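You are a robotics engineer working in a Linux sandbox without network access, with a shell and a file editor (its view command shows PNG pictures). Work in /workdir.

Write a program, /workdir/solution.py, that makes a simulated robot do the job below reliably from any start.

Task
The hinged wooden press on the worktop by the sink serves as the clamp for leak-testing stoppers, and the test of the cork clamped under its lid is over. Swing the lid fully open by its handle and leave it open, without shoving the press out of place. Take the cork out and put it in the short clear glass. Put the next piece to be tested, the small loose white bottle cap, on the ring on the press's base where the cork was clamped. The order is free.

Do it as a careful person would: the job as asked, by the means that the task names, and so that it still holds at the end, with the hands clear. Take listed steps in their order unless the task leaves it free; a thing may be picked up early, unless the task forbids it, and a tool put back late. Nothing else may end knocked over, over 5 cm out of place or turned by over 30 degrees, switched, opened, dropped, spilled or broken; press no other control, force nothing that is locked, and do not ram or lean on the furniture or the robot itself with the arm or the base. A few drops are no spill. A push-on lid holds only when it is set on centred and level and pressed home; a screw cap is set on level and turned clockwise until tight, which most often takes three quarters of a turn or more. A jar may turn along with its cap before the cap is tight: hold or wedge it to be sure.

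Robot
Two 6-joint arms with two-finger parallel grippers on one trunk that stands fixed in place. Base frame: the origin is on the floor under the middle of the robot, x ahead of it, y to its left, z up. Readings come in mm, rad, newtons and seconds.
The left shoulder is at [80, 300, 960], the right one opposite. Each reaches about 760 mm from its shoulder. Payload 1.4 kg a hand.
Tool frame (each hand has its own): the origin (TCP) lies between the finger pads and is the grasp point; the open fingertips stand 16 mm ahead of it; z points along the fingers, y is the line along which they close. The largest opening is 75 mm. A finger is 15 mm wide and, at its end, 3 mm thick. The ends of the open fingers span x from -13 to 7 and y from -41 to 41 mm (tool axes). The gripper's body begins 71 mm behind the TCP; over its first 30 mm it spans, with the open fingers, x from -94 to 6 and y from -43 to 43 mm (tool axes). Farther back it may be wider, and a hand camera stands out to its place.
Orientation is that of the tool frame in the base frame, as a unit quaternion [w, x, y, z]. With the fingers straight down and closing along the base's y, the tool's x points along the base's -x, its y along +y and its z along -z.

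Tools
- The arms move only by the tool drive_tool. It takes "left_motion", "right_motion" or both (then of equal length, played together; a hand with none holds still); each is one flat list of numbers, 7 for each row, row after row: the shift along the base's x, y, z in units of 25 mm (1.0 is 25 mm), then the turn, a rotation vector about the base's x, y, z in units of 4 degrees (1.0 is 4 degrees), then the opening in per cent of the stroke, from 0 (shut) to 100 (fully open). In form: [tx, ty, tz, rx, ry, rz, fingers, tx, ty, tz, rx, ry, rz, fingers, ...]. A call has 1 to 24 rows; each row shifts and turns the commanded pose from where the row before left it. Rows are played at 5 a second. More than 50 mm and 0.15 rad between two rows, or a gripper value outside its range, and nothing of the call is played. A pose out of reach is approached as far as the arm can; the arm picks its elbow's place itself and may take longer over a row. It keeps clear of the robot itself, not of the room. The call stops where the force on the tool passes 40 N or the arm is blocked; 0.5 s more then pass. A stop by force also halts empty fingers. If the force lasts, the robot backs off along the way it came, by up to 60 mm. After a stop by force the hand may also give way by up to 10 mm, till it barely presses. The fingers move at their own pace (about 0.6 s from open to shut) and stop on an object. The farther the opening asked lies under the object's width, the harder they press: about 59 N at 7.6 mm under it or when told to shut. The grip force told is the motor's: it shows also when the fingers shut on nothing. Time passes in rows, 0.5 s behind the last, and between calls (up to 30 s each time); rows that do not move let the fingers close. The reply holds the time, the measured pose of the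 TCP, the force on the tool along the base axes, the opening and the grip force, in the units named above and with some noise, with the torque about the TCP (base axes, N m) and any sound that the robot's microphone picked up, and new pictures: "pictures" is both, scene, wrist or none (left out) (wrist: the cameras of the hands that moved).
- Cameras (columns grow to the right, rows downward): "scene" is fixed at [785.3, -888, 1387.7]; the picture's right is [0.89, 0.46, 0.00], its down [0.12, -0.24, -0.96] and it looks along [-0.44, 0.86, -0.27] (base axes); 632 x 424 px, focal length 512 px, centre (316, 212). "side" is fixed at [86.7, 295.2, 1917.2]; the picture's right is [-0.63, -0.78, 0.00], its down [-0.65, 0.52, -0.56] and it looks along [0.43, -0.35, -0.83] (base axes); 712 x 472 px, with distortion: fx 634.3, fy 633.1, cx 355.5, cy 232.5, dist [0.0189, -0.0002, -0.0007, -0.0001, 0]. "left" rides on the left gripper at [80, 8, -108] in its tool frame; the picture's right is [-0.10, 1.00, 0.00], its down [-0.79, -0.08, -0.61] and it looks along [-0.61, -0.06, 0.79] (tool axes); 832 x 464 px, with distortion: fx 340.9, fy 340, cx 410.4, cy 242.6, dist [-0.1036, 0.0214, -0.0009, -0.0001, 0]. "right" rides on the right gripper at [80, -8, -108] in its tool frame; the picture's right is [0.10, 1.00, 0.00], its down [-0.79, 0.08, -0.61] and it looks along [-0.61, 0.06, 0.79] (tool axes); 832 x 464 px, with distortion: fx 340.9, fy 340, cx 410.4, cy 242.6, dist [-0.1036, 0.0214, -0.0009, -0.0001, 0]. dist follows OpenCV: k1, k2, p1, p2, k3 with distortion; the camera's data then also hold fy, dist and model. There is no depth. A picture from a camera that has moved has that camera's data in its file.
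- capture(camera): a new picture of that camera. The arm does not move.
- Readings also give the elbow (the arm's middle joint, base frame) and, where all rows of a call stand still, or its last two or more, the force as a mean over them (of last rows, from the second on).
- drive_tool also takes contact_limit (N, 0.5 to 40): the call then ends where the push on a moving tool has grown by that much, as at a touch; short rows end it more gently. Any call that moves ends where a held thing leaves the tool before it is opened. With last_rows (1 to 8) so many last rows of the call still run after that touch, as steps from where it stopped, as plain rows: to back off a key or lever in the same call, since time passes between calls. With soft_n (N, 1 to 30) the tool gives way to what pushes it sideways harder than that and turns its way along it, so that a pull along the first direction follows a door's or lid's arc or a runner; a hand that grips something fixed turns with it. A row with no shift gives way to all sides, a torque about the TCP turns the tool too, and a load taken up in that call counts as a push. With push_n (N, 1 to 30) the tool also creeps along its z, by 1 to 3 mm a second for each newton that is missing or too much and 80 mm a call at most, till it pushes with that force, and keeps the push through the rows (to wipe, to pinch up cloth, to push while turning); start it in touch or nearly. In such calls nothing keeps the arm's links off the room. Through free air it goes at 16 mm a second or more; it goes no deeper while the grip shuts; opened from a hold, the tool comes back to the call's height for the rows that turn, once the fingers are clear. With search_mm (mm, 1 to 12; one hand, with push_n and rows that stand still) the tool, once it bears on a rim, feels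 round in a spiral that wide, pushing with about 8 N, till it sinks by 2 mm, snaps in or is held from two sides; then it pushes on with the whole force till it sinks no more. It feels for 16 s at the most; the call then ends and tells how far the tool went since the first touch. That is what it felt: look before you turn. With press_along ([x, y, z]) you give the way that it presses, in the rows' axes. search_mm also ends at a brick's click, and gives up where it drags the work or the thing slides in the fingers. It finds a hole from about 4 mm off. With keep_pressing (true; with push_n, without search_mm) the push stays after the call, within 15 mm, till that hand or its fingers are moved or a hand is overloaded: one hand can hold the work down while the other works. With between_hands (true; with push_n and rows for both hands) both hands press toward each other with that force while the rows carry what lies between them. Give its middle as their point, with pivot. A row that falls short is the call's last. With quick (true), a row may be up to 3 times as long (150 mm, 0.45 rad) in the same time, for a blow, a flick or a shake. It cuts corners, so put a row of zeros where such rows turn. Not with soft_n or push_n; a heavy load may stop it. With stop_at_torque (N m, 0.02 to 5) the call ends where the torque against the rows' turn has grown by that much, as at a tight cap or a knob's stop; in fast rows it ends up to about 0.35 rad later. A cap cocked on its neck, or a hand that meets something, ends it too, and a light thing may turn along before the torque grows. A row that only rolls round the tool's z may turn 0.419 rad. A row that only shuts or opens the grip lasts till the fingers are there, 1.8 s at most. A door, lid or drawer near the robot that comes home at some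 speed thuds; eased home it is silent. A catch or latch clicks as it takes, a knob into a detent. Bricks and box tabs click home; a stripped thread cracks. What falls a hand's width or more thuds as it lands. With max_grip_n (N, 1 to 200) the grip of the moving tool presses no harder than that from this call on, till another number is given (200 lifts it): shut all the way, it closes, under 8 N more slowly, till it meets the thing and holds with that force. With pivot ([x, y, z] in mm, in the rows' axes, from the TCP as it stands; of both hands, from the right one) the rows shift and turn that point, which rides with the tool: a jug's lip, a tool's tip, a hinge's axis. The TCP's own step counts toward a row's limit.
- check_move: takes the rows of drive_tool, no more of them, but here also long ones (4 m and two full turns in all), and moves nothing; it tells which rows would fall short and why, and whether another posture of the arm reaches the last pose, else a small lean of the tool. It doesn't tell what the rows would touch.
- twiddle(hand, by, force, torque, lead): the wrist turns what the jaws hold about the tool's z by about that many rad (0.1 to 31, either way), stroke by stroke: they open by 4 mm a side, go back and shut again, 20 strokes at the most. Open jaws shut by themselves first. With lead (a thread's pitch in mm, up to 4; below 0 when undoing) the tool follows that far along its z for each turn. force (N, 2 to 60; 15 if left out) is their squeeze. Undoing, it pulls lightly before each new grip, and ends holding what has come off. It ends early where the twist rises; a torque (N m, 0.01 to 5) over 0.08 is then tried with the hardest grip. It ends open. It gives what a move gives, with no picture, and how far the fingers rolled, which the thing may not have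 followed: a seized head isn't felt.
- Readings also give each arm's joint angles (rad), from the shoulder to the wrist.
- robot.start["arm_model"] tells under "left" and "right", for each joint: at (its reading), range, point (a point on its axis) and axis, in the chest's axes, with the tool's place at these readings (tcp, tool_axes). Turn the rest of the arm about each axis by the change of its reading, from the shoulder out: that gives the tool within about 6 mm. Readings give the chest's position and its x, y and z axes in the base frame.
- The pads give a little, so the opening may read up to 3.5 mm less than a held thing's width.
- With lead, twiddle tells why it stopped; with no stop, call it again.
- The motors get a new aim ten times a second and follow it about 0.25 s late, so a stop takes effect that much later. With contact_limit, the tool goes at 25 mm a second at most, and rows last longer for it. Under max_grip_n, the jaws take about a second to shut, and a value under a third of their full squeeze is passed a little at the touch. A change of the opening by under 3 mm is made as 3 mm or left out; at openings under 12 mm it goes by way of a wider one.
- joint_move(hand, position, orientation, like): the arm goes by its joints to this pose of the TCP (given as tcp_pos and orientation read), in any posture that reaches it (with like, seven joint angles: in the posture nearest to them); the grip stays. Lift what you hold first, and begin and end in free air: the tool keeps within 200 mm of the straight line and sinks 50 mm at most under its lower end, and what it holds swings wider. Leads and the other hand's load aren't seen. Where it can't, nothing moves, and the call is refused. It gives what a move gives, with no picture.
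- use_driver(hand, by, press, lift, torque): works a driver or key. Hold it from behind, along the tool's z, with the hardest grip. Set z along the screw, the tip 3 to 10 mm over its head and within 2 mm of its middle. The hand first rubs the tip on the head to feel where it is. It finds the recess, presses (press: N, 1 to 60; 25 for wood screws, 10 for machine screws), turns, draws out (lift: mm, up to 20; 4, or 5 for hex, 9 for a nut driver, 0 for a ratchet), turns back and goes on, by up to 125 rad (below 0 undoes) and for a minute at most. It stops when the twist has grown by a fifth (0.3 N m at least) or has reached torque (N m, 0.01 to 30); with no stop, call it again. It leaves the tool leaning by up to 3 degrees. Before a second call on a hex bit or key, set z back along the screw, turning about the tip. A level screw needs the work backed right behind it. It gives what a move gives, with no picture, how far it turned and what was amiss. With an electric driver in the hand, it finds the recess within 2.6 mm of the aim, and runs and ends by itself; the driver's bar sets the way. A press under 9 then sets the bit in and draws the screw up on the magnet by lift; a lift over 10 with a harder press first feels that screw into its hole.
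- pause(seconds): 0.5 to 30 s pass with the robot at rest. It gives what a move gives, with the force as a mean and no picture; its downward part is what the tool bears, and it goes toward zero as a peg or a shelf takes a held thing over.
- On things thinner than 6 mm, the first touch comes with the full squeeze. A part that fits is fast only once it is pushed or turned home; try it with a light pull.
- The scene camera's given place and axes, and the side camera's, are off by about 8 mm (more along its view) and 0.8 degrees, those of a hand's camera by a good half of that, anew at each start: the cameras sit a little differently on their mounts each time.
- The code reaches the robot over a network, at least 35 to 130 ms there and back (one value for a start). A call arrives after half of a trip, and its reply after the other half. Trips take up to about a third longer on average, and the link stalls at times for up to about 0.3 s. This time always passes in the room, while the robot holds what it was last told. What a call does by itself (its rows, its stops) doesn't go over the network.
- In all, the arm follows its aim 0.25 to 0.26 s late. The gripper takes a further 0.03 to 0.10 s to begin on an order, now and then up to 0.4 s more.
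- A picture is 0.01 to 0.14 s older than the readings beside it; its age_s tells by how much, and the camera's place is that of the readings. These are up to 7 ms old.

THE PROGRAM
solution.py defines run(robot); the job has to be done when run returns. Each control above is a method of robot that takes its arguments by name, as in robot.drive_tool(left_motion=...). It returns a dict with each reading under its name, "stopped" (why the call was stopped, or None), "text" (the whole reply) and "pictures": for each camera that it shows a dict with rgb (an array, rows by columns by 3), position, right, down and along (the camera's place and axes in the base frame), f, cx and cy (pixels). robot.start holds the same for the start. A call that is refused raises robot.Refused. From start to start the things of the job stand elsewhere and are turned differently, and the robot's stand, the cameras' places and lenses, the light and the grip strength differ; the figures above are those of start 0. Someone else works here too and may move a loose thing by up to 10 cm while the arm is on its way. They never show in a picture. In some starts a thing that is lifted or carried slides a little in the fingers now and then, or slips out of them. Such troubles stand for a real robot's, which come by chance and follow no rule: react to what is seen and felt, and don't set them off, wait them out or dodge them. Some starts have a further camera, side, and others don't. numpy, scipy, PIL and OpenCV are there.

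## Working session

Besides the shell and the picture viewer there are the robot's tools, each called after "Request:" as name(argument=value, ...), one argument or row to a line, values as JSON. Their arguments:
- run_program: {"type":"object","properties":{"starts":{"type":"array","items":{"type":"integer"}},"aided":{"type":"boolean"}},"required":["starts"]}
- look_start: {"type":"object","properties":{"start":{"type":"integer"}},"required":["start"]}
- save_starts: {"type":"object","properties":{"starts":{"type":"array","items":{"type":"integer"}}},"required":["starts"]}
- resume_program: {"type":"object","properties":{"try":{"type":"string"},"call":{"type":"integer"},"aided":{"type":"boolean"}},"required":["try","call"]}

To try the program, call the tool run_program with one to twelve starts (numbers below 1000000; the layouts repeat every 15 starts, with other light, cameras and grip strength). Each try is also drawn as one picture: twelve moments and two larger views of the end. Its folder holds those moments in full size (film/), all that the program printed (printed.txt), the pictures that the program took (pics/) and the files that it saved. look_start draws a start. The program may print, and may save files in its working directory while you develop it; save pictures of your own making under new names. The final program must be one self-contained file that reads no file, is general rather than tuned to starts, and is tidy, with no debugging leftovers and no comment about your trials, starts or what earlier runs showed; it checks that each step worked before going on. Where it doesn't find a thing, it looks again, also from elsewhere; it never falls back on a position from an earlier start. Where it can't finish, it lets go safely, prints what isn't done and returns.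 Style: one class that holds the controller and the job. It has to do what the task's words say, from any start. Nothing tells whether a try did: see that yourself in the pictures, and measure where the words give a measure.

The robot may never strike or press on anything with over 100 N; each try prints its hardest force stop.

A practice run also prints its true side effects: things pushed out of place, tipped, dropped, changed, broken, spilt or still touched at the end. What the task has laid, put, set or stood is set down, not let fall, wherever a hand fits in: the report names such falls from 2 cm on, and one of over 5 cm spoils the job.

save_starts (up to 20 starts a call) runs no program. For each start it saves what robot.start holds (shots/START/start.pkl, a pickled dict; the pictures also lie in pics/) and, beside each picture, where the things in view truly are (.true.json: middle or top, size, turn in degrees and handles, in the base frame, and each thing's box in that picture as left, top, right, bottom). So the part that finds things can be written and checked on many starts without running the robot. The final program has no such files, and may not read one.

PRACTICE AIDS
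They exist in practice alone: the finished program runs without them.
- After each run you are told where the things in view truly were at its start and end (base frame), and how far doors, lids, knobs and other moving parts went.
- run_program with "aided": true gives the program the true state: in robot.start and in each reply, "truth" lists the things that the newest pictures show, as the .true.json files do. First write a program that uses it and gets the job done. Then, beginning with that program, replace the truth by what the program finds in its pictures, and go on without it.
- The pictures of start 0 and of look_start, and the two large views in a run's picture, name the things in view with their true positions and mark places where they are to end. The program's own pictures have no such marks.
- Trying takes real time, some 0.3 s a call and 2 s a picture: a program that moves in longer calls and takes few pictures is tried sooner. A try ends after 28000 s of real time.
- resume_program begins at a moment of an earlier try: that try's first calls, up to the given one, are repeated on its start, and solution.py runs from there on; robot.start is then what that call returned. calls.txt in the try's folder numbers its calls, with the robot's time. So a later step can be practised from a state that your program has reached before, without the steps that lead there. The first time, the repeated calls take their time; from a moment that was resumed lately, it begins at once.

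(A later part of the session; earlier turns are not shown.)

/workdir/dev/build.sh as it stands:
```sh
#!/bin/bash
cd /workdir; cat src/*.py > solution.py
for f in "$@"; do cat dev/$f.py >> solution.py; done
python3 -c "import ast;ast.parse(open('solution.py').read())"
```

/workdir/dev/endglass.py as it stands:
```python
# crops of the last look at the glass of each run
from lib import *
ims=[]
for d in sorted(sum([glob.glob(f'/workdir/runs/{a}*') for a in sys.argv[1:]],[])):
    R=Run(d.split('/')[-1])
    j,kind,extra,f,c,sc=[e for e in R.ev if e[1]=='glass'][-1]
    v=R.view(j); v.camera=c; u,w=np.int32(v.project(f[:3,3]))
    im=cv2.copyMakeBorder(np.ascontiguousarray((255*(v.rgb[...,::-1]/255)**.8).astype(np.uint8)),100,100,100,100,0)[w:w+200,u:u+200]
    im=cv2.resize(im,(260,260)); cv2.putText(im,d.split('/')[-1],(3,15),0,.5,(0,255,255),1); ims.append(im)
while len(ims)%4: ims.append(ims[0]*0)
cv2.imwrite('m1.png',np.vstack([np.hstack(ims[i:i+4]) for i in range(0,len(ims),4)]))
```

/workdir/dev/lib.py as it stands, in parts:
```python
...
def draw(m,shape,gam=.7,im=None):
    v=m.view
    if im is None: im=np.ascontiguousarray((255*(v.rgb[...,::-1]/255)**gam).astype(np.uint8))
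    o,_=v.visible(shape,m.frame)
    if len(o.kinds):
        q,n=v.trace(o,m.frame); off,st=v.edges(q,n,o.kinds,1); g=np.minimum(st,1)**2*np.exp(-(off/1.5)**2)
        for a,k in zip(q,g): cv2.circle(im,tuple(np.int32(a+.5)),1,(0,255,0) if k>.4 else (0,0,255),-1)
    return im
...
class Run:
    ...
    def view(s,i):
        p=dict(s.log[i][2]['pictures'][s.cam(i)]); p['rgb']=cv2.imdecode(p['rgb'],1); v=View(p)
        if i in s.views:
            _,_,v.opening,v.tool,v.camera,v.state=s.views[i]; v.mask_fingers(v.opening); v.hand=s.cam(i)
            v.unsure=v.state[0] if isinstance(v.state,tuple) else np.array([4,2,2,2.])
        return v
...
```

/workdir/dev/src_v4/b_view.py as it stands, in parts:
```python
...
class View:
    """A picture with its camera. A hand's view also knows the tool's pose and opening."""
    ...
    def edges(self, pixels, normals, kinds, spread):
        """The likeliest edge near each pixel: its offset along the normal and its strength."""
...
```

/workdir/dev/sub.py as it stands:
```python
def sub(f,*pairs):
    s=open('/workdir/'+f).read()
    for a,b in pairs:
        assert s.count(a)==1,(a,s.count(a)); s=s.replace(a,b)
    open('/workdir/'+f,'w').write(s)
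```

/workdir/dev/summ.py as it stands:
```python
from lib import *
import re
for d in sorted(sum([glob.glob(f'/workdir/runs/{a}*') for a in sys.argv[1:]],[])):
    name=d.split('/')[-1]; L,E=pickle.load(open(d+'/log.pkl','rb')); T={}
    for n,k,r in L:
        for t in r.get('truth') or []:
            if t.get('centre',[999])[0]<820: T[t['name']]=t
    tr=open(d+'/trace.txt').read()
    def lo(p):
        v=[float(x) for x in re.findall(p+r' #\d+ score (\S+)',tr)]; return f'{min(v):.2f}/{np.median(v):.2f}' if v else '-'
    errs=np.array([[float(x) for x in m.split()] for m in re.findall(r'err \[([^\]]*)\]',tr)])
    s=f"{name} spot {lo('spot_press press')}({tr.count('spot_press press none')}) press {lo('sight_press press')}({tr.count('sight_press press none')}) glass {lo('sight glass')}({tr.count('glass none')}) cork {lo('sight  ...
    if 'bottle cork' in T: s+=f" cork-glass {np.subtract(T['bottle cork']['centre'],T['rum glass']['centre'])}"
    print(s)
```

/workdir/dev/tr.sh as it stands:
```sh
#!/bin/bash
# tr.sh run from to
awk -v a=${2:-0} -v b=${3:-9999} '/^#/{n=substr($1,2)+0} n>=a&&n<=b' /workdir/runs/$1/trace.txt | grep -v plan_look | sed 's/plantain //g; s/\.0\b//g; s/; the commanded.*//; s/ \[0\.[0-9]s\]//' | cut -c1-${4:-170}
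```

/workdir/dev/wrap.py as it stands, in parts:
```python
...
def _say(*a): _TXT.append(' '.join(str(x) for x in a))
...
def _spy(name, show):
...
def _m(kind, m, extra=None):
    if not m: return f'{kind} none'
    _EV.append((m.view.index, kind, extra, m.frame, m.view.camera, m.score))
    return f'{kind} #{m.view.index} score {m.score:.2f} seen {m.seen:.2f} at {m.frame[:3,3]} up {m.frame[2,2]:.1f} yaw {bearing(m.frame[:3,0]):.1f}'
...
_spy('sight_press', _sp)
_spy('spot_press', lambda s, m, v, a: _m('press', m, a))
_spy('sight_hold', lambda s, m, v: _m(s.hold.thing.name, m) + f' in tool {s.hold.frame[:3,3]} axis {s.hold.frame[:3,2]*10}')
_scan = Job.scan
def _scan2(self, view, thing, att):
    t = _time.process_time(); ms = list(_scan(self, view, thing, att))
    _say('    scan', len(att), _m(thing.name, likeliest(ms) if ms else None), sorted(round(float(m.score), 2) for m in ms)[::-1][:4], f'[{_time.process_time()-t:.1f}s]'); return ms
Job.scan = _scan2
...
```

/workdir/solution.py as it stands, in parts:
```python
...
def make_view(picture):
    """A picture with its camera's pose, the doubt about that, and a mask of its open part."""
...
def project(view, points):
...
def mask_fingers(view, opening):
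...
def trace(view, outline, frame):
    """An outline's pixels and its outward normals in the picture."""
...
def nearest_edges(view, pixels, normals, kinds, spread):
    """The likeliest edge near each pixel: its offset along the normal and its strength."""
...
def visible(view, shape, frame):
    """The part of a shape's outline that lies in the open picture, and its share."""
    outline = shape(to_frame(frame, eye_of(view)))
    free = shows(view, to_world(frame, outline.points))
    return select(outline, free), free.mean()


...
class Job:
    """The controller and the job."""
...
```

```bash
        """Fit the press and its lid near where they were, and learn the arm's errors from it."""
        tried = []
        for level in (6, 20):
            doubt = doubt_in(view, level, 0.3)
            tried += [(settle(view, partial(press_outline, angle), self.press, doubt), angle)
                      for angle in angles or [self.lid]]
            match, angle = max(tried, key=lambda pair: pair[0].score)
            if match.score > SURE_PRESS or match.seen < least_seen:
                break
        if match.score < KEPT_PRESS or match.seen < least_seen:
            return None
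        arm = self.arms[view.hand]
        swing = turn_between(view.camera[:3, :3], match.view.camera[:3, :3])
        learn_offsets(arm, view.tool, np.r_[WORKTOP - match.frame[2, 3], swing])
        seen = match.frame[:3, 3] + (corrected(arm, view.read_tool) - view.tool)[:3, 3]
        arm.shift[:2] += self.press[:2, 3] - seen[:2]
        self.press, self.lid = pose(match.frame[:3, :3], (*self.press[:2, 3], seen[2])), angle
        self.set_right(view)
        return match

    def watch_press(self, hand, angles=()):
        """A hand's view of the press, which has to be in sight."""
        view = self.look(hand)
        if not self.sight_press(view, angles):
            self.press_lost = True
            raise Setback("the press is not where it was")
        return view

    def supports(self, view, thing):
        """The heights that a thing may rest on, each with a test of places in plain view there."""
        covers = [(self.press @ frame, box) for frame, box in press_boxes(self.lid)]
        if GLASS in self.places and thing is not GLASS:
            covers.append((self.places[GLASS], GLASS_BOX))

        def on_worktop(places):
            inside = np.all((places[:, :2] > WORK_AREA[0]) & (places[:, :2] < WORK_AREA[1]), 1)
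            feet = places * (1, 1, 0) + Z * (WORKTOP + 10)
            beside = box_distance(self.press, BOARD, feet) > thing.foot_radius - 8
            in_view = np.all([ray_span(*cover, eye_of(view), places) > 1 for cover in covers], 0)
            return inside & beside & in_view

        def on_board(places):
            x, y, _ = to_frame(self.press, places).T
            return (x > BOARD[0][0] + 12) & (x < BOARD[1][0]) & (np.abs(y) < BOARD[1][1])

        if thing is GLASS or self.lid < 90:
            return [(WORKTOP, on_worktop)]
        return [(WORKTOP, on_worktop), (WORKTOP + BOARD[1][2], on_board)]

    def scan(self, view, thing, may_lie=False):
        """Matches anywhere in a picture; those where the hand went in vain count for less."""
        attitudes = [np.eye(3)]
        if may_lie:
            attitudes += list(about(Z, np.arange(0, 360, 24)) @ about(Y, 90))
        frames = [frame for support in self.supports(view, thing) for attitude in attitudes
                  for frame in guess_round(view, thing, attitude, *support)]
        for match in match_round(view, thing, frames):
            letdowns = sum(np.linalg.norm(match.frame[:3, 3] - end) < 20 for end in self.dead_ends)
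            handicap = 0.1 * letdowns + 0.06 * is_lying(match.frame)
            if match.seen > 0.8:
                yield match._replace(score=match.score - handicap)

    def sight(self, view, thing):
        """Bring a thing's pose up to date, near where it was or else anywhere in the picture."""
        matches = match_round(view, thing, [self.places[thing]]) if thing in self.places else []
        if not matches or matches[0].score < thing.sure_score:
            matches += [match for match in self.scan(view, thing) if match.score > thing.sure_score]
        if not matches:
            return None
        self.places[thing] = likeliest(matches).frame
        return likeliest(matches)

    def forget(self, thing):
        """Give up a thing's place, and have the next search for it begin there."""
        frame = self.places.pop(thing)
        self.hints.setdefault(thing, frame[:3, 3])
        self.dead_ends.append(frame[:3, 3])
        return frame

    def track(self, view, thing):
        """Sight a thing that the hand is closing in on; it must still be about where it was."""
        before = self.places[thing][:3, 3]
        match = self.sight(view, thing)
        if not match:
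            self.forget(thing)
            raise Setback(f"the {thing.name} is not where it was")
        if np.linalg.norm(match.frame[:3, 3] - before) > 25:
            raise Setback(f"the {thing.name} stands elsewhere")
        return match

    def locate(self, thing):
        """Search the worktop for a thing whose place is not known."""
        if thing in self.places:
            return
        matches = []
        for spot in search_spots(self.hints.get(thing)):
            view = self.observe(self.turn_to(spot))
            matches += self.scan(view, thing, may_lie=thing is not GLASS)
            if matches and likeliest(matches).score > thing.sure_score:
                break
        if not matches:
            raise Setback(f"the {thing.name} is not to be seen")
        self.places[thing] = likeliest(matches).frame

    def sight_hold(self, view):
        """Bring the held thing's pose in the fingers up to date."""
        thing = self.hold.thing
        match = settle(view, partial(round_outline, thing), view.tool @ self.hold.frame,
                       np.array([6, 6, 6, 3, 3, 4, 0]))
        if match.score > thing.least_score:
            in_camera = np.linalg.inv(match.view.camera) @ match.frame
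            self.hold = self.hold._replace(frame=self.mount[view.hand] @ in_camera)
        return match

    def view_glass(self):
        """Look at the glass from close by, and search for it if it is no longer there."""
        for _ in range(3):
            self.locate(GLASS)
            with contextlib.suppress(Setback):
                return self.track(self.observe(self.turn_to(self.places[GLASS][:3, 3])), GLASS)
        raise Setback("the glass is not to be seen from close by")

    def cork_in_glass(self):
        match = self.view_glass()
        floor = grid(*[np.arange(-24, 25, 2)] * 2, [GLASS_FLOOR + 11 - GLASS.height / 2])
        floor = floor[np.linalg.norm(floor[:, :2], axis=1) < 24]
        return np.mean(brownness(match.view, floor + match.frame[:3, 3]) > 0.5) > 0.2

    def ring(self):
        return to_world(self.press, RING)

    def on_ring(self, thing, within):
        if thing not in self.places:
            return False
        x, y, z = to_frame(self.press, self.places[thing][:3, 3]) - RING
        return np.hypot(x, y) < within and z > 0

    # ---- handling ----

    def swing(self, plan):
        """Take the handle with a grip light enough to slide on it, and lead the lid over."""
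        hand = plan.hand
        self.opening[hand] = HANDLE_OPENING
        self.travel(hand, backed(self.press @ plan.path[0], 75))
        try:
            self.watch_press(hand)
            path = self.best([self.plan_swing(hand)], "swing the lid").path
            for back in (60, 25, 0):
                if back < 60:
                    self.watch_press(hand)
                self.glide(hand, backed(self.press @ path[0], back))
            self.glide(hand, self.press @ path[0], within=3)
            self.grip(hand, 0, max_grip_n=HANDLE_GRIP)
            if not self.lead_handle(hand, self.press @ path):
                self.lead_handle(hand, self.press @ path[::-1])
                self.press_lost = True
                raise Setback("the lid did not come along")
            self.lid = LID_OPEN
        finally:
            self.grip(hand, 70, max_grip_n=200)  # the far finger eases the lid onto its stop
            self.glide(hand, backed(self.tool(hand), 60))

    def lead_handle(self, hand, path):
        """Follow the handle's path from where the hand is; tell whether it got to the end."""
        for _ in range(3):
            if self.reading[f"{hand}_opening"] < 10:
                break
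            node = np.argmin(np.linalg.norm(path[:-1, :3, 3] - self.tool(hand)[:3, 3], axis=1))
            with contextlib.suppress(Setback):
                self.steer(hand, inverse(self.arms[hand], path[node + 1:])[0], 22)
                return True
        return False

    def pick(self, thing, plan):
        hand, axes = plan.hand, plan.path[-1, :3, :3]
        self.opening[hand] = PICK_OPENING
        self.travel(hand, plan.path[0])
        try:
            for back in (45, 18, 0, 0):
                self.track(self.observe(hand) if back else self.look(hand), thing)
                self.glide(hand, backed(self.grasp(thing, axes), back), within=None if back else 3)
            frame = self.forget(thing)
            width = self.grip(hand, 0, max_grip_n=CARRY_GRIP)
            if not 12 < width < 38:
                self.grip(hand, PICK_OPENING)
                raise Setback(f"the fingers missed the {thing.name}")
            frame = np.linalg.inv(self.tool(hand)) @ frame
            frame[1, 3] = 0  # the fingers centre it
            self.hold, self.dead_ends = Hold(hand, thing, frame, width), []
        finally:
            self.glide(hand, backed(self.tool(hand), 70))

    def let_go(self, gap):
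        hold, self.hold = self.hold, None
        self.hints[hold.thing] = self.tool(hold.hand)[:3, 3]
        self.grip(hold.hand, hold.width + gap)

    def set_down(self, on_press):
        """Rest the held thing on a spot that is given in the press's frame."""
        hand, thing, spot = self.hold.hand, self.hold.thing, to_world(self.press, on_press)
        plan = self.best([self.plan_set_down(self.hold, spot)], "set it down there")
        self.travel(hand, plan.path[0])
        try:
            for back in (35, 14, -1):
                self.sight_hold(self.watch_press(hand))
                spot = to_world(self.press, on_press)
                goal = backed(self.rest_pose(self.hold, spot, plan.path[-1, :3, :3]), back)
                self.glide(hand, goal)
            self.glide(hand, goal, within=3)
            self.let_go(14)
            self.places[thing] = pose(place=spot + Z * thing.height / 2)
        finally:
            self.glide(hand, backed(self.tool(hand), 60))

    def lower_into_glass(self):
        hand, width = self.hold.hand, self.hold.width
        plan = self.best([self.plan_into_glass(self.hold)], "reach into the glass")
        goal = shifted(plan.path[-1], -self.places[GLASS][:3, 3])
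        self.travel(hand, plan.path[0])
        try:
            for above in (plan.path[0, 2, 3] - plan.path[-1, 2, 3] - 15, 25, 10):
                view = self.look(hand)
                self.sight_hold(view)
                self.track(view, GLASS)
                self.glide(hand, shifted(goal, self.places[GLASS][:3, 3] + Z * above))
            self.glide(hand, shifted(goal, self.places[GLASS][:3, 3]), within=2.5)
            self.let_go(3.5)
            self.grip(hand, width)  # fingers that bear on the wall would lift the glass
        finally:
            here = self.tool(hand)
            self.glide(hand, shifted(here, Z * (plan.path[0, 2, 3] - here[2, 3])))

    def fetch(self, thing):
        """Get a thing into a hand that can deliver it, if need be by way of the other hand."""
        if self.hold:
            return
        self.locate(thing)
        plan = min((self.plan_fetch(hand, thing) for hand in HANDS), key=lambda plan: plan.cost)
        if np.isfinite(plan.cost):
            self.pick(thing, plan)
            return
        plan = min((self.plan_pick(hand, thing, 40) for hand in HANDS), key=lambda plan: plan.cost)
        if np.isinf(plan.cost):
            self.forget(thing)
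            raise Setback(f"no hand can take the {thing.name}")
        self.pick(thing, plan)
        self.set_down(SPARE_SPOT)
        raise Setback(f"the {thing.name} is now on the press's base, for the other hand")

    # ---- the job ----

    def survey(self):
        for hand in HANDS:
            self.park(hand)
        self.find_press()
        for hand in HANDS:
            view = self.observe(hand)
            for thing in (GLASS, CAP):
                if thing not in self.places:
                    self.sight(view, thing)
        self.locate(GLASS)

    def open_lid(self):
        if self.lid < LID_OPEN:
            self.swing(self.best([self.plan_swing(hand) for hand in HANDS], "swing the lid"))
        self.watch_press(self.turn_to(self.ring()), (LID_ON_CORK, LID_OPEN - 12, LID_OPEN))
        if self.lid < LID_OPEN:
            raise Setback("the lid is not fully open")
        self.places[CORK] = pose(place=self.ring() + Z * CORK.height / 2)

    def move_cork(self):
        if self.hold:
            self.locate(GLASS)
        elif CORK in self.places:
            self.view_glass()
        elif self.cork_in_glass():
            return
        self.fetch(CORK)
        self.lower_into_glass()
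        if not self.cork_in_glass():
            raise Setback("the cork is not in the glass")

    def move_cap(self):
        if self.on_ring(CORK, 35):
            raise Setback("the cork is still on the ring")
        if not self.hold:
            self.locate(CAP)
        if not self.on_ring(CAP, 12):
            self.fetch(CAP)
            self.set_down(RING)
        self.track(self.watch_press(self.turn_to(self.ring())), CAP)
        if not self.on_ring(CAP, 12):
            raise Setback("the cap is not on the ring")

    def free_hands(self):
        """Put down on the worktop what could not be delivered."""
        if self.hold:
            spots = [spot for spot in search_spots() if spot[0] < WORK_AREA[:, 0].mean()]
            plan = self.best([self.plan_set_down(self.hold, spot) for spot in spots], "put it down")
            self.travel(plan.hand, plan.path[0])
            self.glide(plan.hand, plan.path[-1], within=3)
            self.let_go(14)
            self.glide(plan.hand, plan.path[0])

    def withdraw(self):
        if self.working:
            self.park(self.working)

    def attempt(self, step):
        """Try a step till it works; tell whether it did."""
        self.press_lost = False
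        for _ in range(ATTEMPTS):
            try:
                if self.press_lost:
                    self.find_press()
                step()
                return True
            except (Setback, self.robot.Refused) as why:
                print(f"Setback: {why}")
        return False

    def run(self):
        opened = self.attempt(self.survey) and self.attempt(self.open_lid)
        undone = [] if opened else ["the lid is not open"]
        for step, lack in ((self.move_cork, "the cork is not in the glass"),
                           (self.move_cap, "the cap is not on the ring")):
            if not (opened and not self.hold and self.attempt(step)):
                undone.append(lack)
                self.attempt(self.free_hands)
        if not self.attempt(self.withdraw):
            undone.append("a hand is not drawn back")
        print("Not done: " + "; ".join(undone) if undone else "Done.")


def run(robot):
    Job(robot).run()
EOF
dev/build.sh; awk 'length>100{print FILENAME": "FNR": "length}' solution.py; python3 -m pyflakes solution.py 2>&1 | head; python3 -m pycodestyle --max-line-length=100 solution.py 2>&1 | head -3; wc solution.py
```

```text
python3.13: No module named pyflakes
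python3.13: No module named pycodestyle
 1292  7116 60181 solution.py
```

```bash
cd /workdir/dev; cat > lint.py <<'EOF'
import ast, symtable, builtins, sys, collections
src=open('/workdir/solution.py').read(); top=symtable.symtable(src,'s','exec'); tree=ast.parse(src)
defined={s.get_name() for s in top.get_symbols() if s.is_assigned() or s.is_imported() or s.is_namespace()}
loads=collections.Counter(n.id for n in ast.walk(tree) if isinstance(n,ast.Name) and isinstance(n.ctx,ast.Load))
attrs=collections.Counter(n.attr for n in ast.walk(tree) if isinstance(n,ast.Attribute) and isinstance(n.ctx,ast.Load))
print('unused globals',[d for d in defined if not loads[d]])
def walk(t):
    for s in t.get_symbols():
        n=s.get_name()
        if t is not top and t.get_type()=='function':
            if s.is_global() and n not in defined and not hasattr(builtins,n): print('undefined',t.get_name(),n)
            if s.is_local() and (n in defined or hasattr(builtins,n)) and n!='_': print('shadow',t.get_name(),n)
    for c in t.get_children(): walk(c)
walk(top)
for f in ast.walk(tree):
    if isinstance(f,ast.FunctionDef):
        st={n.id for n in ast.walk(f) if isinstance(n,ast.Name) and isinstance(n.ctx,ast.Store)}|{a.arg for a in f.args.args}
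        ld={n.id for n in ast.walk(f) if isinstance(n,ast.Name) and isinstance(n.ctx,ast.Load)}
        if st-ld-{'_'}: print('unused local',f.name,st-ld-{'_'})
for c in tree.body:
    if isinstance(c,ast.ClassDef):
        ms={m.name for m in c.body if isinstance(m,ast.FunctionDef)}
        print('unused methods',[m for m in ms if not attrs[m]])
        st={n.attr for n in ast.walk(c) if isinstance(n,ast.Attribute) and isinstance(n.ctx,ast.Store)}
        print('unknown self attrs',{n.attr for n in ast.walk(c) if isinstance(n,ast.Attribute) and isinstance(n.value,ast.Name) and n.value.id=='self'}-ms-st)
print('long',[i+1 for i,l in enumerate(src.split('\n')) if len(l)>100])
EOF
python3 lint.py
python3 - <<'EOF'
from sub import sub
sub('dev/wrap.py',
("""_spy('spot_press', lambda s, m, v, a: _m('press', m, a))
""","""_match_press = match_press
def match_press(view, angle):
    m = _match_press(view, angle); _say('    spot_press', _m('press', m, angle)); return m
"""),
("""def _scan2(self, view, thing, att):
    t = _time.process_time(); ms = list(_scan(self, view, thing, att))
    _say('    scan', len(att),""","""def _scan2(self, view, thing, may_lie=False):
    t = _time.process_time(); ms = list(_scan(self, view, thing, may_lie))
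    _say('    scan', may_lie,"""))
sub('dev/lib.py',
("o,_=v.visible(shape,m.frame)","o,_=visible(v,shape,m.frame)"),
("q,n=v.trace(o,m.frame); off,st=v.edges(q,n,o.kinds,1)","q,n=trace(v,o,m.frame); off,st=nearest_edges(v,q,n,o.kinds,1)"),
("p['rgb']=cv2.imdecode(p['rgb'],1); v=View(p)","p['rgb']=cv2.imdecode(p['rgb'],1); v=make_view(p); v.rgb=np.float32(p['rgb'])"),
("v.mask_fingers(v.opening); v.hand","mask_fingers(v,v.opening); v.hand"))
sub('dev/endglass.py',("v.project(f[:3,3])","project(v,f[:3,3])"))
EOF
cat > noside.py <<'EOF'


# ---- development: a start without the side camera ----
_init_side = Job.__init__
def _init_noside(self, robot):
    _init_side(self, robot); self.fixed_cameras = [c for c in self.fixed_cameras if c != 'side']
Job.__init__ = _init_noside
EOF
./build.sh wrap noside
```

```text
unused globals ['run']
unused methods []
unknown self attrs set()
unused methods ['__init__']
unknown self attrs set()
long []
```

Request:
run_program(
  starts=[52,53,54,55,56,57,58,59,60,61],
  aided=true,
)

```text
start 52: the program ran to its end; ended at 113 s after 71 calls; force stops 0; side effects: none; picture: runs/018_start52/film.png
truly, at the start (base frame, mm): plantain press lid middle [591.0, 6.0, 994.0], turned to 14.5 degrees (shut 0.0, open 112.0); bottle cork middle [597.0, 10.0, 963.0], turned -90.0 degrees; rum glass middle [492.0, 214.0, 958.0], turned 38.0 degrees; lid middle [520.0, -250.0, 928.0], turned -90.0 degrees; ring on the plantain press top [597.0, 10.0, 948.0], turned 120.0 degrees; cutlery cupboard left drawer middle [519.0, 230.0, 765.0], slid to 0.0 (shut 0.0, open 420.0); plantain press middle [562.0, -11.0, 948.0], turned -60.0 degrees
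truly, at the end (base frame, mm): plantain press lid middle [720.0, 81.0, 1050.0], turned to 112.0 degrees (shut 0.0, open 112.0); bottle cork middle [493.0, 214.0, 944.0], turned -75.0 degrees; rum glass middle [494.0, 214.0, 958.0], turned 37.0 degrees; lid middle [598.0, 10.0, 956.0], turned -70.0 degrees; ring on the plantain press top [597.0, 10.0, 948.0], turned 120.0 degrees; plantain press middle [562.0, -11.0, 948.0], turned -60.0 degrees; cutlery cupboard left drawer middle [519.0, 230.0, 765.0], slid to 0.0 (shut 0.0, open 420.0)
truly, parts that move: plantain press lid turns from 0 (shut) to 112 (open) degrees: 14.5 at the start, 14.5 to 112 on the way, 112 at the end; cutlery cupboard left drawer slides from 0 (shut) to 420 (open) mm: 0 at the start, 0 to 0 on the way, 0 at the end; cutlery cupboard right drawer slides from 0 (shut) to 420 (open) mm: 0 at the start, 0 to 0 on the way, 0 at the end; spray bottle trigger turns from 0 (shut) to 20 (open) degrees: -0 at the start, -0 to -0 on the way, -0 at the end
Done.
mount [85. 94.] time 113.3 calls 72

start 53: the program ran to its end; ended at 120 s after 74 calls; force stops 0; side effects: none; picture: runs/018_start53/film.png
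truly, at the start (base frame, mm): plantain press lid middle [591.0, 6.0, 994.0], turned to 14.5 degrees (shut 0.0, open 112.0); bottle cork middle [597.0, 10.0, 963.0], turned -90.0 degrees; rum glass middle [441.0, 268.0, 958.0], turned -97.0 degrees; lid middle [520.0, -250.0, 928.0], turned -90.0 degrees; ring on the plantain press top [597.0, 10.0, 948.0], turned 120.0 degrees; cutlery cupboard left drawer middle [519.0, 230.0, 765.0], slid to 0.0 (shut 0.0, open 420.0); plantain press middle [562.0, -11.0, 948.0], turned -60.0 degrees
truly, at the end (base frame, mm): plantain press lid middle [720.0, 81.0, 1050.0], turned to 112.0 degrees (shut 0.0, open 112.0); rum glass middle [441.0, 268.0, 958.0], turned -97.0 degrees; lid middle [598.0, 13.0, 956.0], turned -67.0 degrees; ring on the plantain press top [597.0, 10.0, 948.0], turned 120.0 degrees; plantain press middle [562.0, -10.0, 948.0], turned -60.0 degrees; cutlery cupboard right drawer middle [519.0, -214.0, 765.0], slid to 0.0 (shut 0.0, open 420.0); cutlery cupboard left drawer middle [519.0, 230.0, 765.0], slid to 0.0 (shut 0.0, open 420.0)
truly, parts that move: plantain press lid turns from 0 (shut) to 112 (open) degrees: 14.5 at the start, 14.5 to 112 on the way, 112 at the end; cutlery cupboard left drawer slides from 0 (shut) to 420 (open) mm: 0 at the start, 0 to 0 on the way, 0 at the end; cutlery cupboard right drawer slides from 0 (shut) to 420 (open) mm: 0 at the start, 0 to 0 on the way, 0 at the end; spray bottle trigger turns from 0 (shut) to 20 (open) degrees: -0 at the start, -0 to -0 on the way, -0 at the end
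Done.
mount [89. 93.] time 120.0 calls 75

start 54: the program ran to its end; ended at 123 s after 77 calls; force stops 0; side effects: none; picture: runs/018_start54/film.png
truly, at the start (base frame, mm): plantain press lid middle [591.0, 6.0, 994.0], turned to 14.5 degrees (shut 0.0, open 112.0); bottle cork middle [597.0, 10.0, 963.0], turned -90.0 degrees; rum glass middle [364.0, 222.0, 958.0], turned 20.0 degrees; lid middle [520.0, -250.0, 928.0], turned -90.0 degrees; ring on the plantain press top [597.0, 10.0, 948.0], turned 120.0 degrees; cutlery cupboard left drawer middle [519.0, 230.0, 765.0], slid to 0.0 (shut 0.0, open 420.0); plantain press middle [562.0, -11.0, 948.0], turned -60.0 degrees
truly, at the end (base frame, mm): plantain press lid middle [720.0, 81.0, 1050.0], turned to 112.0 degrees (shut 0.0, open 112.0); rum glass middle [365.0, 222.0, 958.0], turned 19.0 degrees; lid middle [598.0, 11.0, 956.0], turned -70.0 degrees; ring on the plantain press top [597.0, 10.0, 948.0], turned 120.0 degrees; plantain press middle [562.0, -11.0, 948.0], turned -60.0 degrees; cutlery cupboard left drawer middle [519.0, 230.0, 765.0], slid to 0.0 (shut 0.0, open 420.0); cutlery cupboard right drawer middle [519.0, -214.0, 765.0], slid to 0.0 (shut 0.0, open 420.0)
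truly, parts that move: plantain press lid turns from 0 (shut) to 112 (open) degrees: 14.5 at the start, 14.5 to 112 on the way, 112 at the end; cutlery cupboard left drawer slides from 0 (shut) to 420 (open) mm: 0 at the start, 0 to 0 on the way, 0 at the end; cutlery cupboard right drawer slides from 0 (shut) to 420 (open) mm: 0 at the start, 0 to 0 on the way, 0 at the end; spray bottle trigger turns from 0 (shut) to 20 (open) degrees: -0 at the start, -0 to -0 on the way, -0 at the end
Done.
mount [88. 94.] time 123.0 calls 78

start 55: the program ran to its end; ended at 160 s after 76 calls; force stops 0; side effects: none; picture: runs/018_start55/film.png
truly, at the start (base frame, mm): plantain press lid middle [591.0, 6.0, 994.0], turned to 14.5 degrees (shut 0.0, open 112.0); bottle cork middle [597.0, 10.0, 963.0], turned -90.0 degrees; rum glass middle [524.0, 213.0, 958.0], turned -177.0 degrees; lid middle [520.0, -250.0, 928.0], turned -90.0 degrees; ring on the plantain press top [597.0, 10.0, 948.0], turned 120.0 degrees; cutlery cupboard left drawer middle [519.0, 230.0, 765.0], slid to 0.0 (shut 0.0, open 420.0); plantain press middle [562.0, -11.0, 948.0], turned -60.0 degrees
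truly, at the end (base frame, mm): plantain press lid middle [720.0, 81.0, 1050.0], turned to 112.0 degrees (shut 0.0, open 112.0); bottle cork middle [525.0, 214.0, 944.0], turned -72.0 degrees; rum glass middle [524.0, 213.0, 958.0], turned -177.0 degrees; lid middle [596.0, 12.0, 956.0], turned -67.0 degrees; ring on the plantain press top [597.0, 10.0, 948.0], turned 120.0 degrees; plantain press middle [562.0, -11.0, 948.0], turned -60.0 degrees; cutlery cupboard left drawer middle [519.0, 230.0, 765.0], slid to 0.0 (shut 0.0, open 420.0); cutlery cupboard right drawer middle [519.0, -214.0, 765.0], slid to 0.0 (shut 0.0, open 420.0)
truly, parts that move: plantain press lid turns from 0 (shut) to 112 (open) degrees: 14.5 at the start, 14.5 to 112 on the way, 112 at the end; cutlery cupboard left drawer slides from 0 (shut) to 420 (open) mm: 0 at the start, 0 to 0 on the way, 0 at the end; cutlery cupboard right drawer slides from 0 (shut) to 420 (open) mm: 0 at the start, 0 to 0 on the way, 0 at the end; spray bottle trigger turns from 0 (shut) to 20 (open) degrees: -0 at the start, -0 to -0 on the way, -0 at the end
Setback: no hand can take the cap
Done.
mount [87. 90.] time 159.5 calls 77

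start 56: the program ran to its end; ended at 117 s after 72 calls; force stops 0; side effects: none; picture: runs/018_start56/film.png
truly, at the start (base frame, mm): plantain press lid middle [591.0, 6.0, 994.0], turned to 14.5 degrees (shut 0.0, open 112.0); bottle cork middle [597.0, 10.0, 963.0], turned -90.0 degrees; rum glass middle [441.0, 224.0, 958.0], turned 109.0 degrees; lid middle [520.0, -250.0, 928.0], turned -90.0 degrees; ring on the plantain press top [597.0, 10.0, 948.0], turned 120.0 degrees; cutlery cupboard left drawer middle [519.0, 230.0, 765.0], slid to 0.0 (shut 0.0, open 420.0); plantain press middle [562.0, -11.0, 948.0], turned -60.0 degrees
truly, at the end (base frame, mm): plantain press lid middle [720.0, 81.0, 1050.0], turned to 112.0 degrees (shut 0.0, open 112.0); rum glass middle [441.0, 224.0, 958.0], turned 109.0 degrees; lid middle [596.0, 9.0, 956.0], turned -67.0 degrees; ring on the plantain press top [597.0, 10.0, 948.0], turned 120.0 degrees; plantain press middle [562.0, -10.0, 948.0], turned -60.0 degrees; cutlery cupboard left drawer middle [519.0, 230.0, 765.0], slid to 0.0 (shut 0.0, open 420.0); cutlery cupboard right drawer middle [519.0, -214.0, 765.0], slid to 0.0 (shut 0.0, open 420.0)
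truly, parts that move: plantain press lid turns from 0 (shut) to 112 (open) degrees: 14.5 at the start, 14.5 to 112 on the way, 112 at the end; cutlery cupboard left drawer slides from 0 (shut) to 420 (open) mm: 0 at the start, 0 to 0 on the way, 0 at the end; cutlery cupboard right drawer slides from 0 (shut) to 420 (open) mm: 0 at the start, 0 to 0 on the way, 0 at the end; spray bottle trigger turns from 0 (shut) to 20 (open) degrees: -0 at the start, -0 to -0 on the way, -0 at the end
Done.
mount [91. 95.] time 116.8 calls 73

start 57: the program ran to its end; ended at 115 s after 72 calls; force stops 0; side effects: none; picture: runs/018_start57/film.png
truly, at the start (base frame, mm): plantain press lid middle [591.0, 56.0, 994.0], turned to 14.5 degrees (shut 0.0, open 112.0); bottle cork middle [597.0, 60.0, 963.0], turned -90.0 degrees; rum glass middle [387.0, 273.0, 958.0], turned 32.0 degrees; lid middle [520.0, -200.0, 928.0], turned -90.0 degrees; ring on the plantain press top [597.0, 60.0, 948.0], turned 120.0 degrees; cutlery cupboard left drawer middle [519.0, 280.0, 765.0], slid to 0.0 (shut 0.0, open 420.0); plantain press middle [562.0, 39.0, 948.0], turned -60.0 degrees
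truly, at the end (base frame, mm): plantain press lid middle [720.0, 131.0, 1050.0], turned to 112.0 degrees (shut 0.0, open 112.0); rum glass middle [387.0, 273.0, 958.0], turned 32.0 degrees; lid middle [597.0, 61.0, 956.0], turned -68.0 degrees; ring on the plantain press top [597.0, 60.0, 948.0], turned 120.0 degrees; plantain press middle [562.0, 39.0, 948.0], turned -60.0 degrees; cutlery cupboard left drawer middle [519.0, 280.0, 765.0], slid to 0.0 (shut 0.0, open 420.0); cutlery cupboard right drawer middle [519.0, -164.0, 765.0], slid to 0.0 (shut 0.0, open 420.0)
truly, parts that move: plantain press lid turns from 0 (shut) to 112 (open) degrees: 14.5 at the start, 14.5 to 112 on the way, 112 at the end; cutlery cupboard left drawer slides from 0 (shut) to 420 (open) mm: 0 at the start, 0 to 0 on the way, 0 at the end; cutlery cupboard right drawer slides from 0 (shut) to 420 (open) mm: 0 at the start, 0 to 0 on the way, 0 at the end; spray bottle trigger turns from 0 (shut) to 20 (open) degrees: -0 at the start, -0 to -0 on the way, -0 at the end
Done.
mount [81. 93.] time 114.5 calls 73

start 58: the program ran to its end; ended at 117 s after 70 calls; force stops 0; side effects: none; picture: runs/018_start58/film.png
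truly, at the start (base frame, mm): plantain press lid middle [591.0, 6.0, 994.0], turned to 14.5 degrees (shut 0.0, open 112.0); bottle cork middle [597.0, 10.0, 963.0], turned -90.0 degrees; rum glass middle [386.0, 262.0, 958.0], turned 63.0 degrees; lid middle [520.0, -250.0, 928.0], turned -90.0 degrees; ring on the plantain press top [597.0, 10.0, 948.0], turned 120.0 degrees; cutlery cupboard left drawer middle [519.0, 230.0, 765.0], slid to 0.0 (shut 0.0, open 420.0); plantain press middle [562.0, -11.0, 948.0], turned -60.0 degrees
truly, at the end (base frame, mm): plantain press lid middle [720.0, 81.0, 1050.0], turned to 112.0 degrees (shut 0.0, open 112.0); rum glass middle [386.0, 262.0, 958.0], turned 63.0 degrees; lid middle [598.0, 11.0, 956.0], turned -66.0 degrees; ring on the plantain press top [597.0, 10.0, 948.0], turned 120.0 degrees; plantain press middle [562.0, -10.0, 948.0], turned -60.0 degrees; cutlery cupboard left drawer middle [519.0, 230.0, 765.0], slid to 0.0 (shut 0.0, open 420.0); cutlery cupboard right drawer middle [519.0, -214.0, 765.0], slid to 0.0 (shut 0.0, open 420.0)
truly, parts that move: plantain press lid turns from 0 (shut) to 112 (open) degrees: 14.5 at the start, 14.5 to 112 on the way, 112 at the end; cutlery cupboard left drawer slides from 0 (shut) to 420 (open) mm: 0 at the start, 0 to 0 on the way, 0 at the end; cutlery cupboard right drawer slides from 0 (shut) to 420 (open) mm: 0 at the start, 0 to 0 on the way, 0 at the end; spray bottle trigger turns from 0 (shut) to 20 (open) degrees: -0 at the start, -0 to -0 on the way, -0 at the end
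Done.
mount [83. 94.] time 116.7 calls 71

start 59: the program ran to its end; ended at 115 s after 73 calls; force stops 0; side effects: none; picture: runs/018_start59/film.png
truly, at the start (base frame, mm): plantain press lid middle [591.0, 6.0, 994.0], turned to 14.5 degrees (shut 0.0, open 112.0); bottle cork middle [597.0, 10.0, 963.0], turned -90.0 degrees; rum glass middle [561.0, 257.0, 958.0], turned 0.0 degrees; lid middle [520.0, -250.0, 928.0], turned -90.0 degrees; ring on the plantain press top [597.0, 10.0, 948.0], turned 120.0 degrees; cutlery cupboard left drawer middle [519.0, 230.0, 765.0], slid to 0.0 (shut 0.0, open 420.0); plantain press middle [562.0, -11.0, 948.0], turned -60.0 degrees
truly, at the end (base frame, mm): plantain press lid middle [720.0, 81.0, 1050.0], turned to 112.0 degrees (shut 0.0, open 112.0); bottle cork middle [563.0, 259.0, 944.0], turned -66.0 degrees; rum glass middle [561.0, 257.0, 958.0], turned 0.0 degrees; lid middle [597.0, 10.0, 956.0], turned -66.0 degrees; ring on the plantain press top [597.0, 10.0, 948.0], turned 120.0 degrees; plantain press middle [562.0, -10.0, 948.0], turned -60.0 degrees; cutlery cupboard right drawer middle [519.0, -214.0, 765.0], slid to 0.0 (shut 0.0, open 420.0); cutlery cupboard left drawer middle [519.0, 230.0, 765.0], slid to 0.0 (shut 0.0, open 420.0)
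truly, parts that move: plantain press lid turns from 0 (shut) to 112 (open) degrees: 14.5 at the start, 14.5 to 112 on the way, 112 at the end; cutlery cupboard left drawer slides from 0 (shut) to 420 (open) mm: 0 at the start, 0 to 0 on the way, 0 at the end; cutlery cupboard right drawer slides from 0 (shut) to 420 (open) mm: 0 at the start, 0 to 0 on the way, 0 at the end; spray bottle trigger turns from 0 (shut) to 20 (open) degrees: -0 at the start, -0 to -0 on the way, -0 at the end
Done.
mount [82. 93.] time 114.6 calls 74

start 60: the program ran to its end; ended at 119 s after 73 calls; force stops 0; side effects: none; picture: runs/018_start60/film.png
truly, at the start (base frame, mm): plantain press lid middle [591.0, 6.0, 994.0], turned to 14.5 degrees (shut 0.0, open 112.0); bottle cork middle [597.0, 10.0, 963.0], turned -90.0 degrees; rum glass middle [385.0, 236.0, 958.0], turned -137.0 degrees; lid middle [520.0, -250.0, 928.0], turned -90.0 degrees; ring on the plantain press top [597.0, 10.0, 948.0], turned 120.0 degrees; cutlery cupboard left drawer middle [519.0, 230.0, 765.0], slid to 0.0 (shut 0.0, open 420.0); plantain press middle [562.0, -11.0, 948.0], turned -60.0 degrees
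truly, at the end (base frame, mm): plantain press lid middle [720.0, 81.0, 1050.0], turned to 112.0 degrees (shut 0.0, open 112.0); rum glass middle [385.0, 236.0, 958.0], turned -137.0 degrees; lid middle [593.0, 7.0, 956.0], turned -67.0 degrees; ring on the plantain press top [597.0, 10.0, 948.0], turned 120.0 degrees; plantain press middle [562.0, -10.0, 948.0], turned -60.0 degrees; cutlery cupboard left drawer middle [519.0, 230.0, 765.0], slid to 0.0 (shut 0.0, open 420.0); cutlery cupboard right drawer middle [519.0, -214.0, 765.0], slid to 0.0 (shut 0.0, open 420.0)
truly, parts that move: plantain press lid turns from 0 (shut) to 112 (open) degrees: 14.5 at the start, 14.5 to 112 on the way, 112 at the end; cutlery cupboard left drawer slides from 0 (shut) to 420 (open) mm: 0 at the start, 0 to 0 on the way, 0 at the end; cutlery cupboard right drawer slides from 0 (shut) to 420 (open) mm: 0 at the start, 0 to 0 on the way, 0 at the end; spray bottle trigger turns from 0 (shut) to 20 (open) degrees: -0 at the start, -0 to -0 on the way, -0 at the end
Done.
mount [88. 92.] time 119.5 calls 74

start 61: the program ran to its end; ended at 118 s after 75 calls; force stops 0; side effects: none; picture: runs/018_start61/film.png
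truly, at the start (base frame, mm): plantain press lid middle [591.0, 6.0, 994.0], turned to 14.5 degrees (shut 0.0, open 112.0); bottle cork middle [597.0, 10.0, 963.0], turned -90.0 degrees; rum glass middle [495.0, 265.0, 958.0], turned -39.0 degrees; lid middle [520.0, -250.0, 928.0], turned -90.0 degrees; ring on the plantain press top [597.0, 10.0, 948.0], turned 120.0 degrees; cutlery cupboard left drawer middle [519.0, 230.0, 765.0], slid to 0.0 (shut 0.0, open 420.0); plantain press middle [562.0, -11.0, 948.0], turned -60.0 degrees
truly, at the end (base frame, mm): plantain press lid middle [720.0, 81.0, 1050.0], turned to 112.0 degrees (shut 0.0, open 112.0); rum glass middle [496.0, 265.0, 958.0], turned -39.0 degrees; lid middle [599.0, 11.0, 956.0], turned -66.0 degrees; ring on the plantain press top [597.0, 10.0, 948.0], turned 120.0 degrees; plantain press middle [562.0, -10.0, 948.0], turned -60.0 degrees; cutlery cupboard left drawer middle [519.0, 230.0, 765.0], slid to 0.0 (shut 0.0, open 420.0); cutlery cupboard right drawer middle [519.0, -214.0, 765.0], slid to 0.0 (shut 0.0, open 420.0)
truly, parts that move: plantain press lid turns from 0 (shut) to 112 (open) degrees: 14.5 at the start, 14.5 to 112 on the way, 112 at the end; cutlery cupboard left drawer slides from 0 (shut) to 420 (open) mm: 0 at the start, 0 to 0 on the way, 0 at the end; cutlery cupboard right drawer slides from 0 (shut) to 420 (open) mm: 0 at the start, 0 to 0 on the way, 0 at the end; spray bottle trigger turns from 0 (shut) to 20 (open) degrees: -0 at the start, -0 to -0 on the way, -0 at the end
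Done.
mount [92. 92.] time 118.0 calls 76
```

```bash
cd /workdir/dev; python3 summ.py 018; ./tr.sh 018_start55 0 12 200; echo; ./tr.sh 018_start55 50 66 200
```

```text
018_start52 spot 0.78/0.78(0) press 0.64/0.72(0) glass 0.69/0.71(0) cork 0.87/0.90(0) cap 0.79/0.81(2) hold 0.79/0.87 errz -5.0,4.7 cork-glass [ -1.   0. -14.]
018_start53 spot 0.73/0.73(0) press 0.59/0.67(0) glass 0.72/0.75(2) cork 0.85/0.85(0) cap 0.72/0.82(2) hold 0.85/0.94 errz -5.2,2.5 cork-glass [ -9.   1. -14.]
018_start54 spot 0.83/0.83(0) press 0.59/0.71(0) glass 0.72/0.77(0) cork 0.76/0.79(0) cap 0.75/0.80(2) hold 0.74/0.91 errz -12.5,2.9 cork-glass [-12.   4. -14.]
018_start55 spot 0.72/0.72(0) press 0.57/0.69(1) glass 0.68/0.82(0) cork 0.85/0.90(0) cap 0.75/0.83(2) hold 0.78/0.92 errz -5.8,2.1 cork-glass [  1.   1. -14.]
018_start56 spot 0.66/0.66(0) press 0.63/0.72(0) glass 0.75/0.79(0) cork 0.89/0.92(0) cap 0.73/0.81(2) hold 0.86/0.94 errz -6.9,3.2 cork-glass [ -1.   1. -14.]
018_start57 spot 0.77/0.77(0) press 0.62/0.73(0) glass 0.70/0.78(0) cork 0.87/0.90(0) cap 0.72/0.77(2) hold 0.87/0.92 errz -5.9,6.7 cork-glass [-12.   2. -14.]
018_start58 spot 0.78/0.78(0) press 0.65/0.74(0) glass 0.68/0.75(0) cork 0.84/0.91(0) cap 0.77/0.82(2) hold 0.73/0.84 errz -5.8,3.4 cork-glass [-14.   2. -14.]
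018_start59 spot 0.76/0.76(0) press 0.69/0.76(0) glass 0.64/0.81(0) cork 0.89/0.92(0) cap 0.77/0.80(2) hold 0.88/0.91 errz -4.9,3.3 cork-glass [  2.   2. -14.]
018_start60 spot 0.74/0.74(0) press 0.61/0.72(0) glass 0.72/0.76(0) cork 0.79/0.85(0) cap 0.81/0.86(2) hold 0.64/0.85 errz -10.5,11.1 cork-glass [-12.   2. -14.]
018_start61 spot 0.76/0.76(0) press 0.62/0.69(0) glass 0.75/0.76(0) cork 0.85/0.92(0) cap 0.70/0.79(2) hold 0.81/0.85 errz -13.0,3.4 cork-glass [ -6.   1. -14.]
#1 t2.9 left rows 9 pos [305.4, 256.7, 1105.2] F [2.6, -0.2, 5.3] open 75 0  
#2 t5.5 right rows 10 pos [304.3, -256.4, 1104.9] F [1.5, -1.8, 1.8] open 75 0  
#3 capture scene {'press lid': ([591, 6, 994], 14.5), 'bottle cork': ([597, 10, 963], 0), 'rum glass': ([524, 213, 958], 0), 'lid': ([520, -250, 928], 0), 'press': ([562, -11, 948], 0)}
    spot_press press #3 score 0.72 seen 1.00 at [695.7  43.4 925.8] up 1 yaw -150.7
#4 capture left 
    sight_press press #4 score 0.57 seen 0.91 at [682.9  51.1 917.8] up 1 yaw -150.7 lid 14.5 offs [ 0.4 -0.4  0.1 -1.  -1.   0.2]
    scan False glass #4 score 0.68 seen 1.00 at [540.3 204.5 958.2] up 1 yaw 167.2 [0.68, 0.52]
    sight glass #4 score 0.68 seen 1.00 at [540.3 204.5 958.2] up 1 yaw 167.2
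    scan False cap none []
    sight cap none
#5 capture right 
    sight_press press #5 score 0.62 seen 0.74 at [684.4  47.2 924. ] up 1 yaw -150.7 lid 14.5 offs [-0.7 -0.1  1.1 -1.6  0.5  0.4]
    scan False cap #5 score 0.75 seen 1.00 at [ 549.5 -258.1  924.2] up 1 yaw -176.1 [0.75, 0.74, 0.73]
    sight cap #5 score 0.75 seen 1.00 at [ 549.5 -258.1  924.2] up 1 yaw -176.1
    plan_swing left cost 0.98 goal [-68.8   2.4 251.9] lean 104 head 126
    plan_swing right cost inf goal [-63.4  -3.  236.4] lean 85 head -89
#6 t17.2 left rows 23 pos [447.2, -9.8, 1039.6] F [0.9, -0.7, 3.4] open 46 0  
#7 capture left 
    sight_press press #7 score 0.63 seen 0.45 at [690.2  42.7 925.1] up 1 yaw -150.7 lid 14.5 offs [-0.1  0.7 -0.2 -1.7 -1.3 -0.4]
    plan_swing left cost 0.96 goal [-68.8   2.4 251.9] lean 104 head 126
#8 t19.5 left rows 2 pos [451.9, -19.9, 1037.7] F [-1.6, 2.9, -1.1] open 46 0.1   err [-0.9 -0.1 -4.5]
#9 capture left 
    sight_press press #9 score 0.67 seen 0.44 at [695.7  44.  921.4] up 1 yaw -150.7 lid 14.5 offs [-0.2  1.  -0.3 -1.8 -1.4 -0.6]
#10 t21.9 left rows 4 pos [479.1, -40.6, 1031.2] F [-4.3, 3.9, -0.6] open 46 0.1   err [ 0.6 -0.  -0.9]
#11 capture left 
    sight_press press #11 score 0.63 seen 0.43 at [696.3  44.4 919.7] up 1 yaw -150.5 lid 14.5 offs [ 0.   0.9 -0.3 -1.8 -1.5 -0.6]
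#12 t24 left rows 3 pos [497.6, -54.8, 1022.6] F [-2.6, 2.6, -0.5] open 46 0   err [-0.3  0.3 -1.3] err [-0.3  0.3 -1.3]

#50 t100.8 right rows 4 pos [511.8, -252.4, 1057.3] F [5, -1.1, 3.8] open 75 0.1  
#51 capture right 
    sight_press press #51 score 0.77 seen 0.77 at [695.1  45.3 919.9] up 1 yaw -150.6 lid 112 offs [-0.8 -0.9  1.2 -0.6  0.4  0.5]
    scan True cap #51 score 0.60 seen 0.93 at [ 537.7 -258.6  924. ] up 1 yaw -172.7 [0.6, 0.54] [12.4s]
#52 t115.8 right rows 7 pos [359.6, -250.7, 1081.7] F [-0.9, -1.7, -1.6] open 75 0.1  
#53 capture right 
    sight_press press none lid 112 offs [-0.8 -0.9  1.2 -0.6  0.4  0.5]
    scan True cap #53 score 0.70 seen 1.00 at [ 529.6 -261.   928.2] up 1 yaw -176.5 [0.7, 0.51, 0.46, 0.35] [12.3s]
    plan_set_down left cost 0.39 goal [606.6   3.1 967.6] lean 45 head -29
    plan_pick left cost inf goal [ 531.3 -256.5  940.6] lean 14 head -110
    plan_set_down right cost 0.43 goal [606.6  -6.6 967.6] lean 45 head 28
    plan_pick right cost 0.00 goal [ 519.9 -261.8  939. ] lean 44 head 5
#54 t131.7 right rows 9 pos [460.5, -257.8, 990.8] F [2.8, 0.6, 1.4] open 60 0.1  
#55 capture right 
    sight_press press #55 score 0.69 seen 0.78 at [694.7  43.6 918. ] up 1 yaw -150.7 lid 112 offs [-0.6 -0.8  1.  -0.4  0.4  0.7]
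    sight cap #55 score 0.76 seen 1.00 at [ 533.8 -261.2  926.3] up 1 yaw -176.5
#56 t133.4 right rows 3 pos [480.3, -255.7, 968] F [-4.7, -0.5, -1] open 60 0.1   err [-1.5  0.4 -1.8]
#57 capture right 
    sight_press press #57 score 0.69 seen 0.76 at [696.1  43.5 918.9] up 1 yaw -150.7 lid 112 offs [-0.5 -0.8  0.9 -0.2  0.4  0.7]
    sight cap #57 score 0.84 seen 1.00 at [ 535.3 -260.8  925.9] up 1 yaw -176.5
#58 t135.2 right rows 3 pos [501.6, -253.4, 948.2] F [-5.5, -0.3, -0.6] open 60 0.1   err [-0.7  0.3 -1.3]
#59 capture right 
    sight cap #59 score 0.82 seen 1.00 at [ 535.2 -260.3  926.4] up 1 yaw -176.5
#60 t136.4 right rows 2 pos [513.7, -251.7, 935.7] F [-4.8, -0.3, -0.9] open 60 0   err [-0.9  0.4 -1.1]
#61 capture right 
    sight cap #61 score 0.86 seen 1.00 at [ 534.3 -260.   926.8] up 1 yaw -176.5 err [ 0.   0.1 -1.5]
#62 t139.4 right rows 1 pos [517.3, -251.6, 938.2] F [-0.1, 0.6, -0.2] open 30.8 17.4  
#63 t140.2 right rows 1 pos [517.3, -251.5, 938.1] F [-2.6, 0, -0.2] open 30.8 17.2  
#64 t142.2 right rows 7 pos [466.9, -255.7, 988.1] F [2.9, -1.2, -1] open 30.8 16.8   err [-1.5  0.4 -0.7]
    plan_set_down right cost 0.17 goal [609.7  -4.8 967.2] lean 47 head 28
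#65 t146.3 right rows 16 pos [556.3, -16.7, 1007.2] F [-3.4, -2.8, -1.4] open 30.8 16.6  
#66 capture right {'lid': ([559, -15, 996], 2)}
    sight_press press #66 score 0.80 seen 0.61 at [695.4  45.4 922.1] up 1 yaw -150.7 lid 112 offs [-0.7 -0.6  0.8 -0.1  0.4  0.5]
    sight_hold cap #66 score 0.93 seen 0.63 at [577.2 -26.4 996.3] up 1 yaw -153.4 in tool [ 3.3 -0.3 12.6] axis [-7.   0.  -7.1]
```

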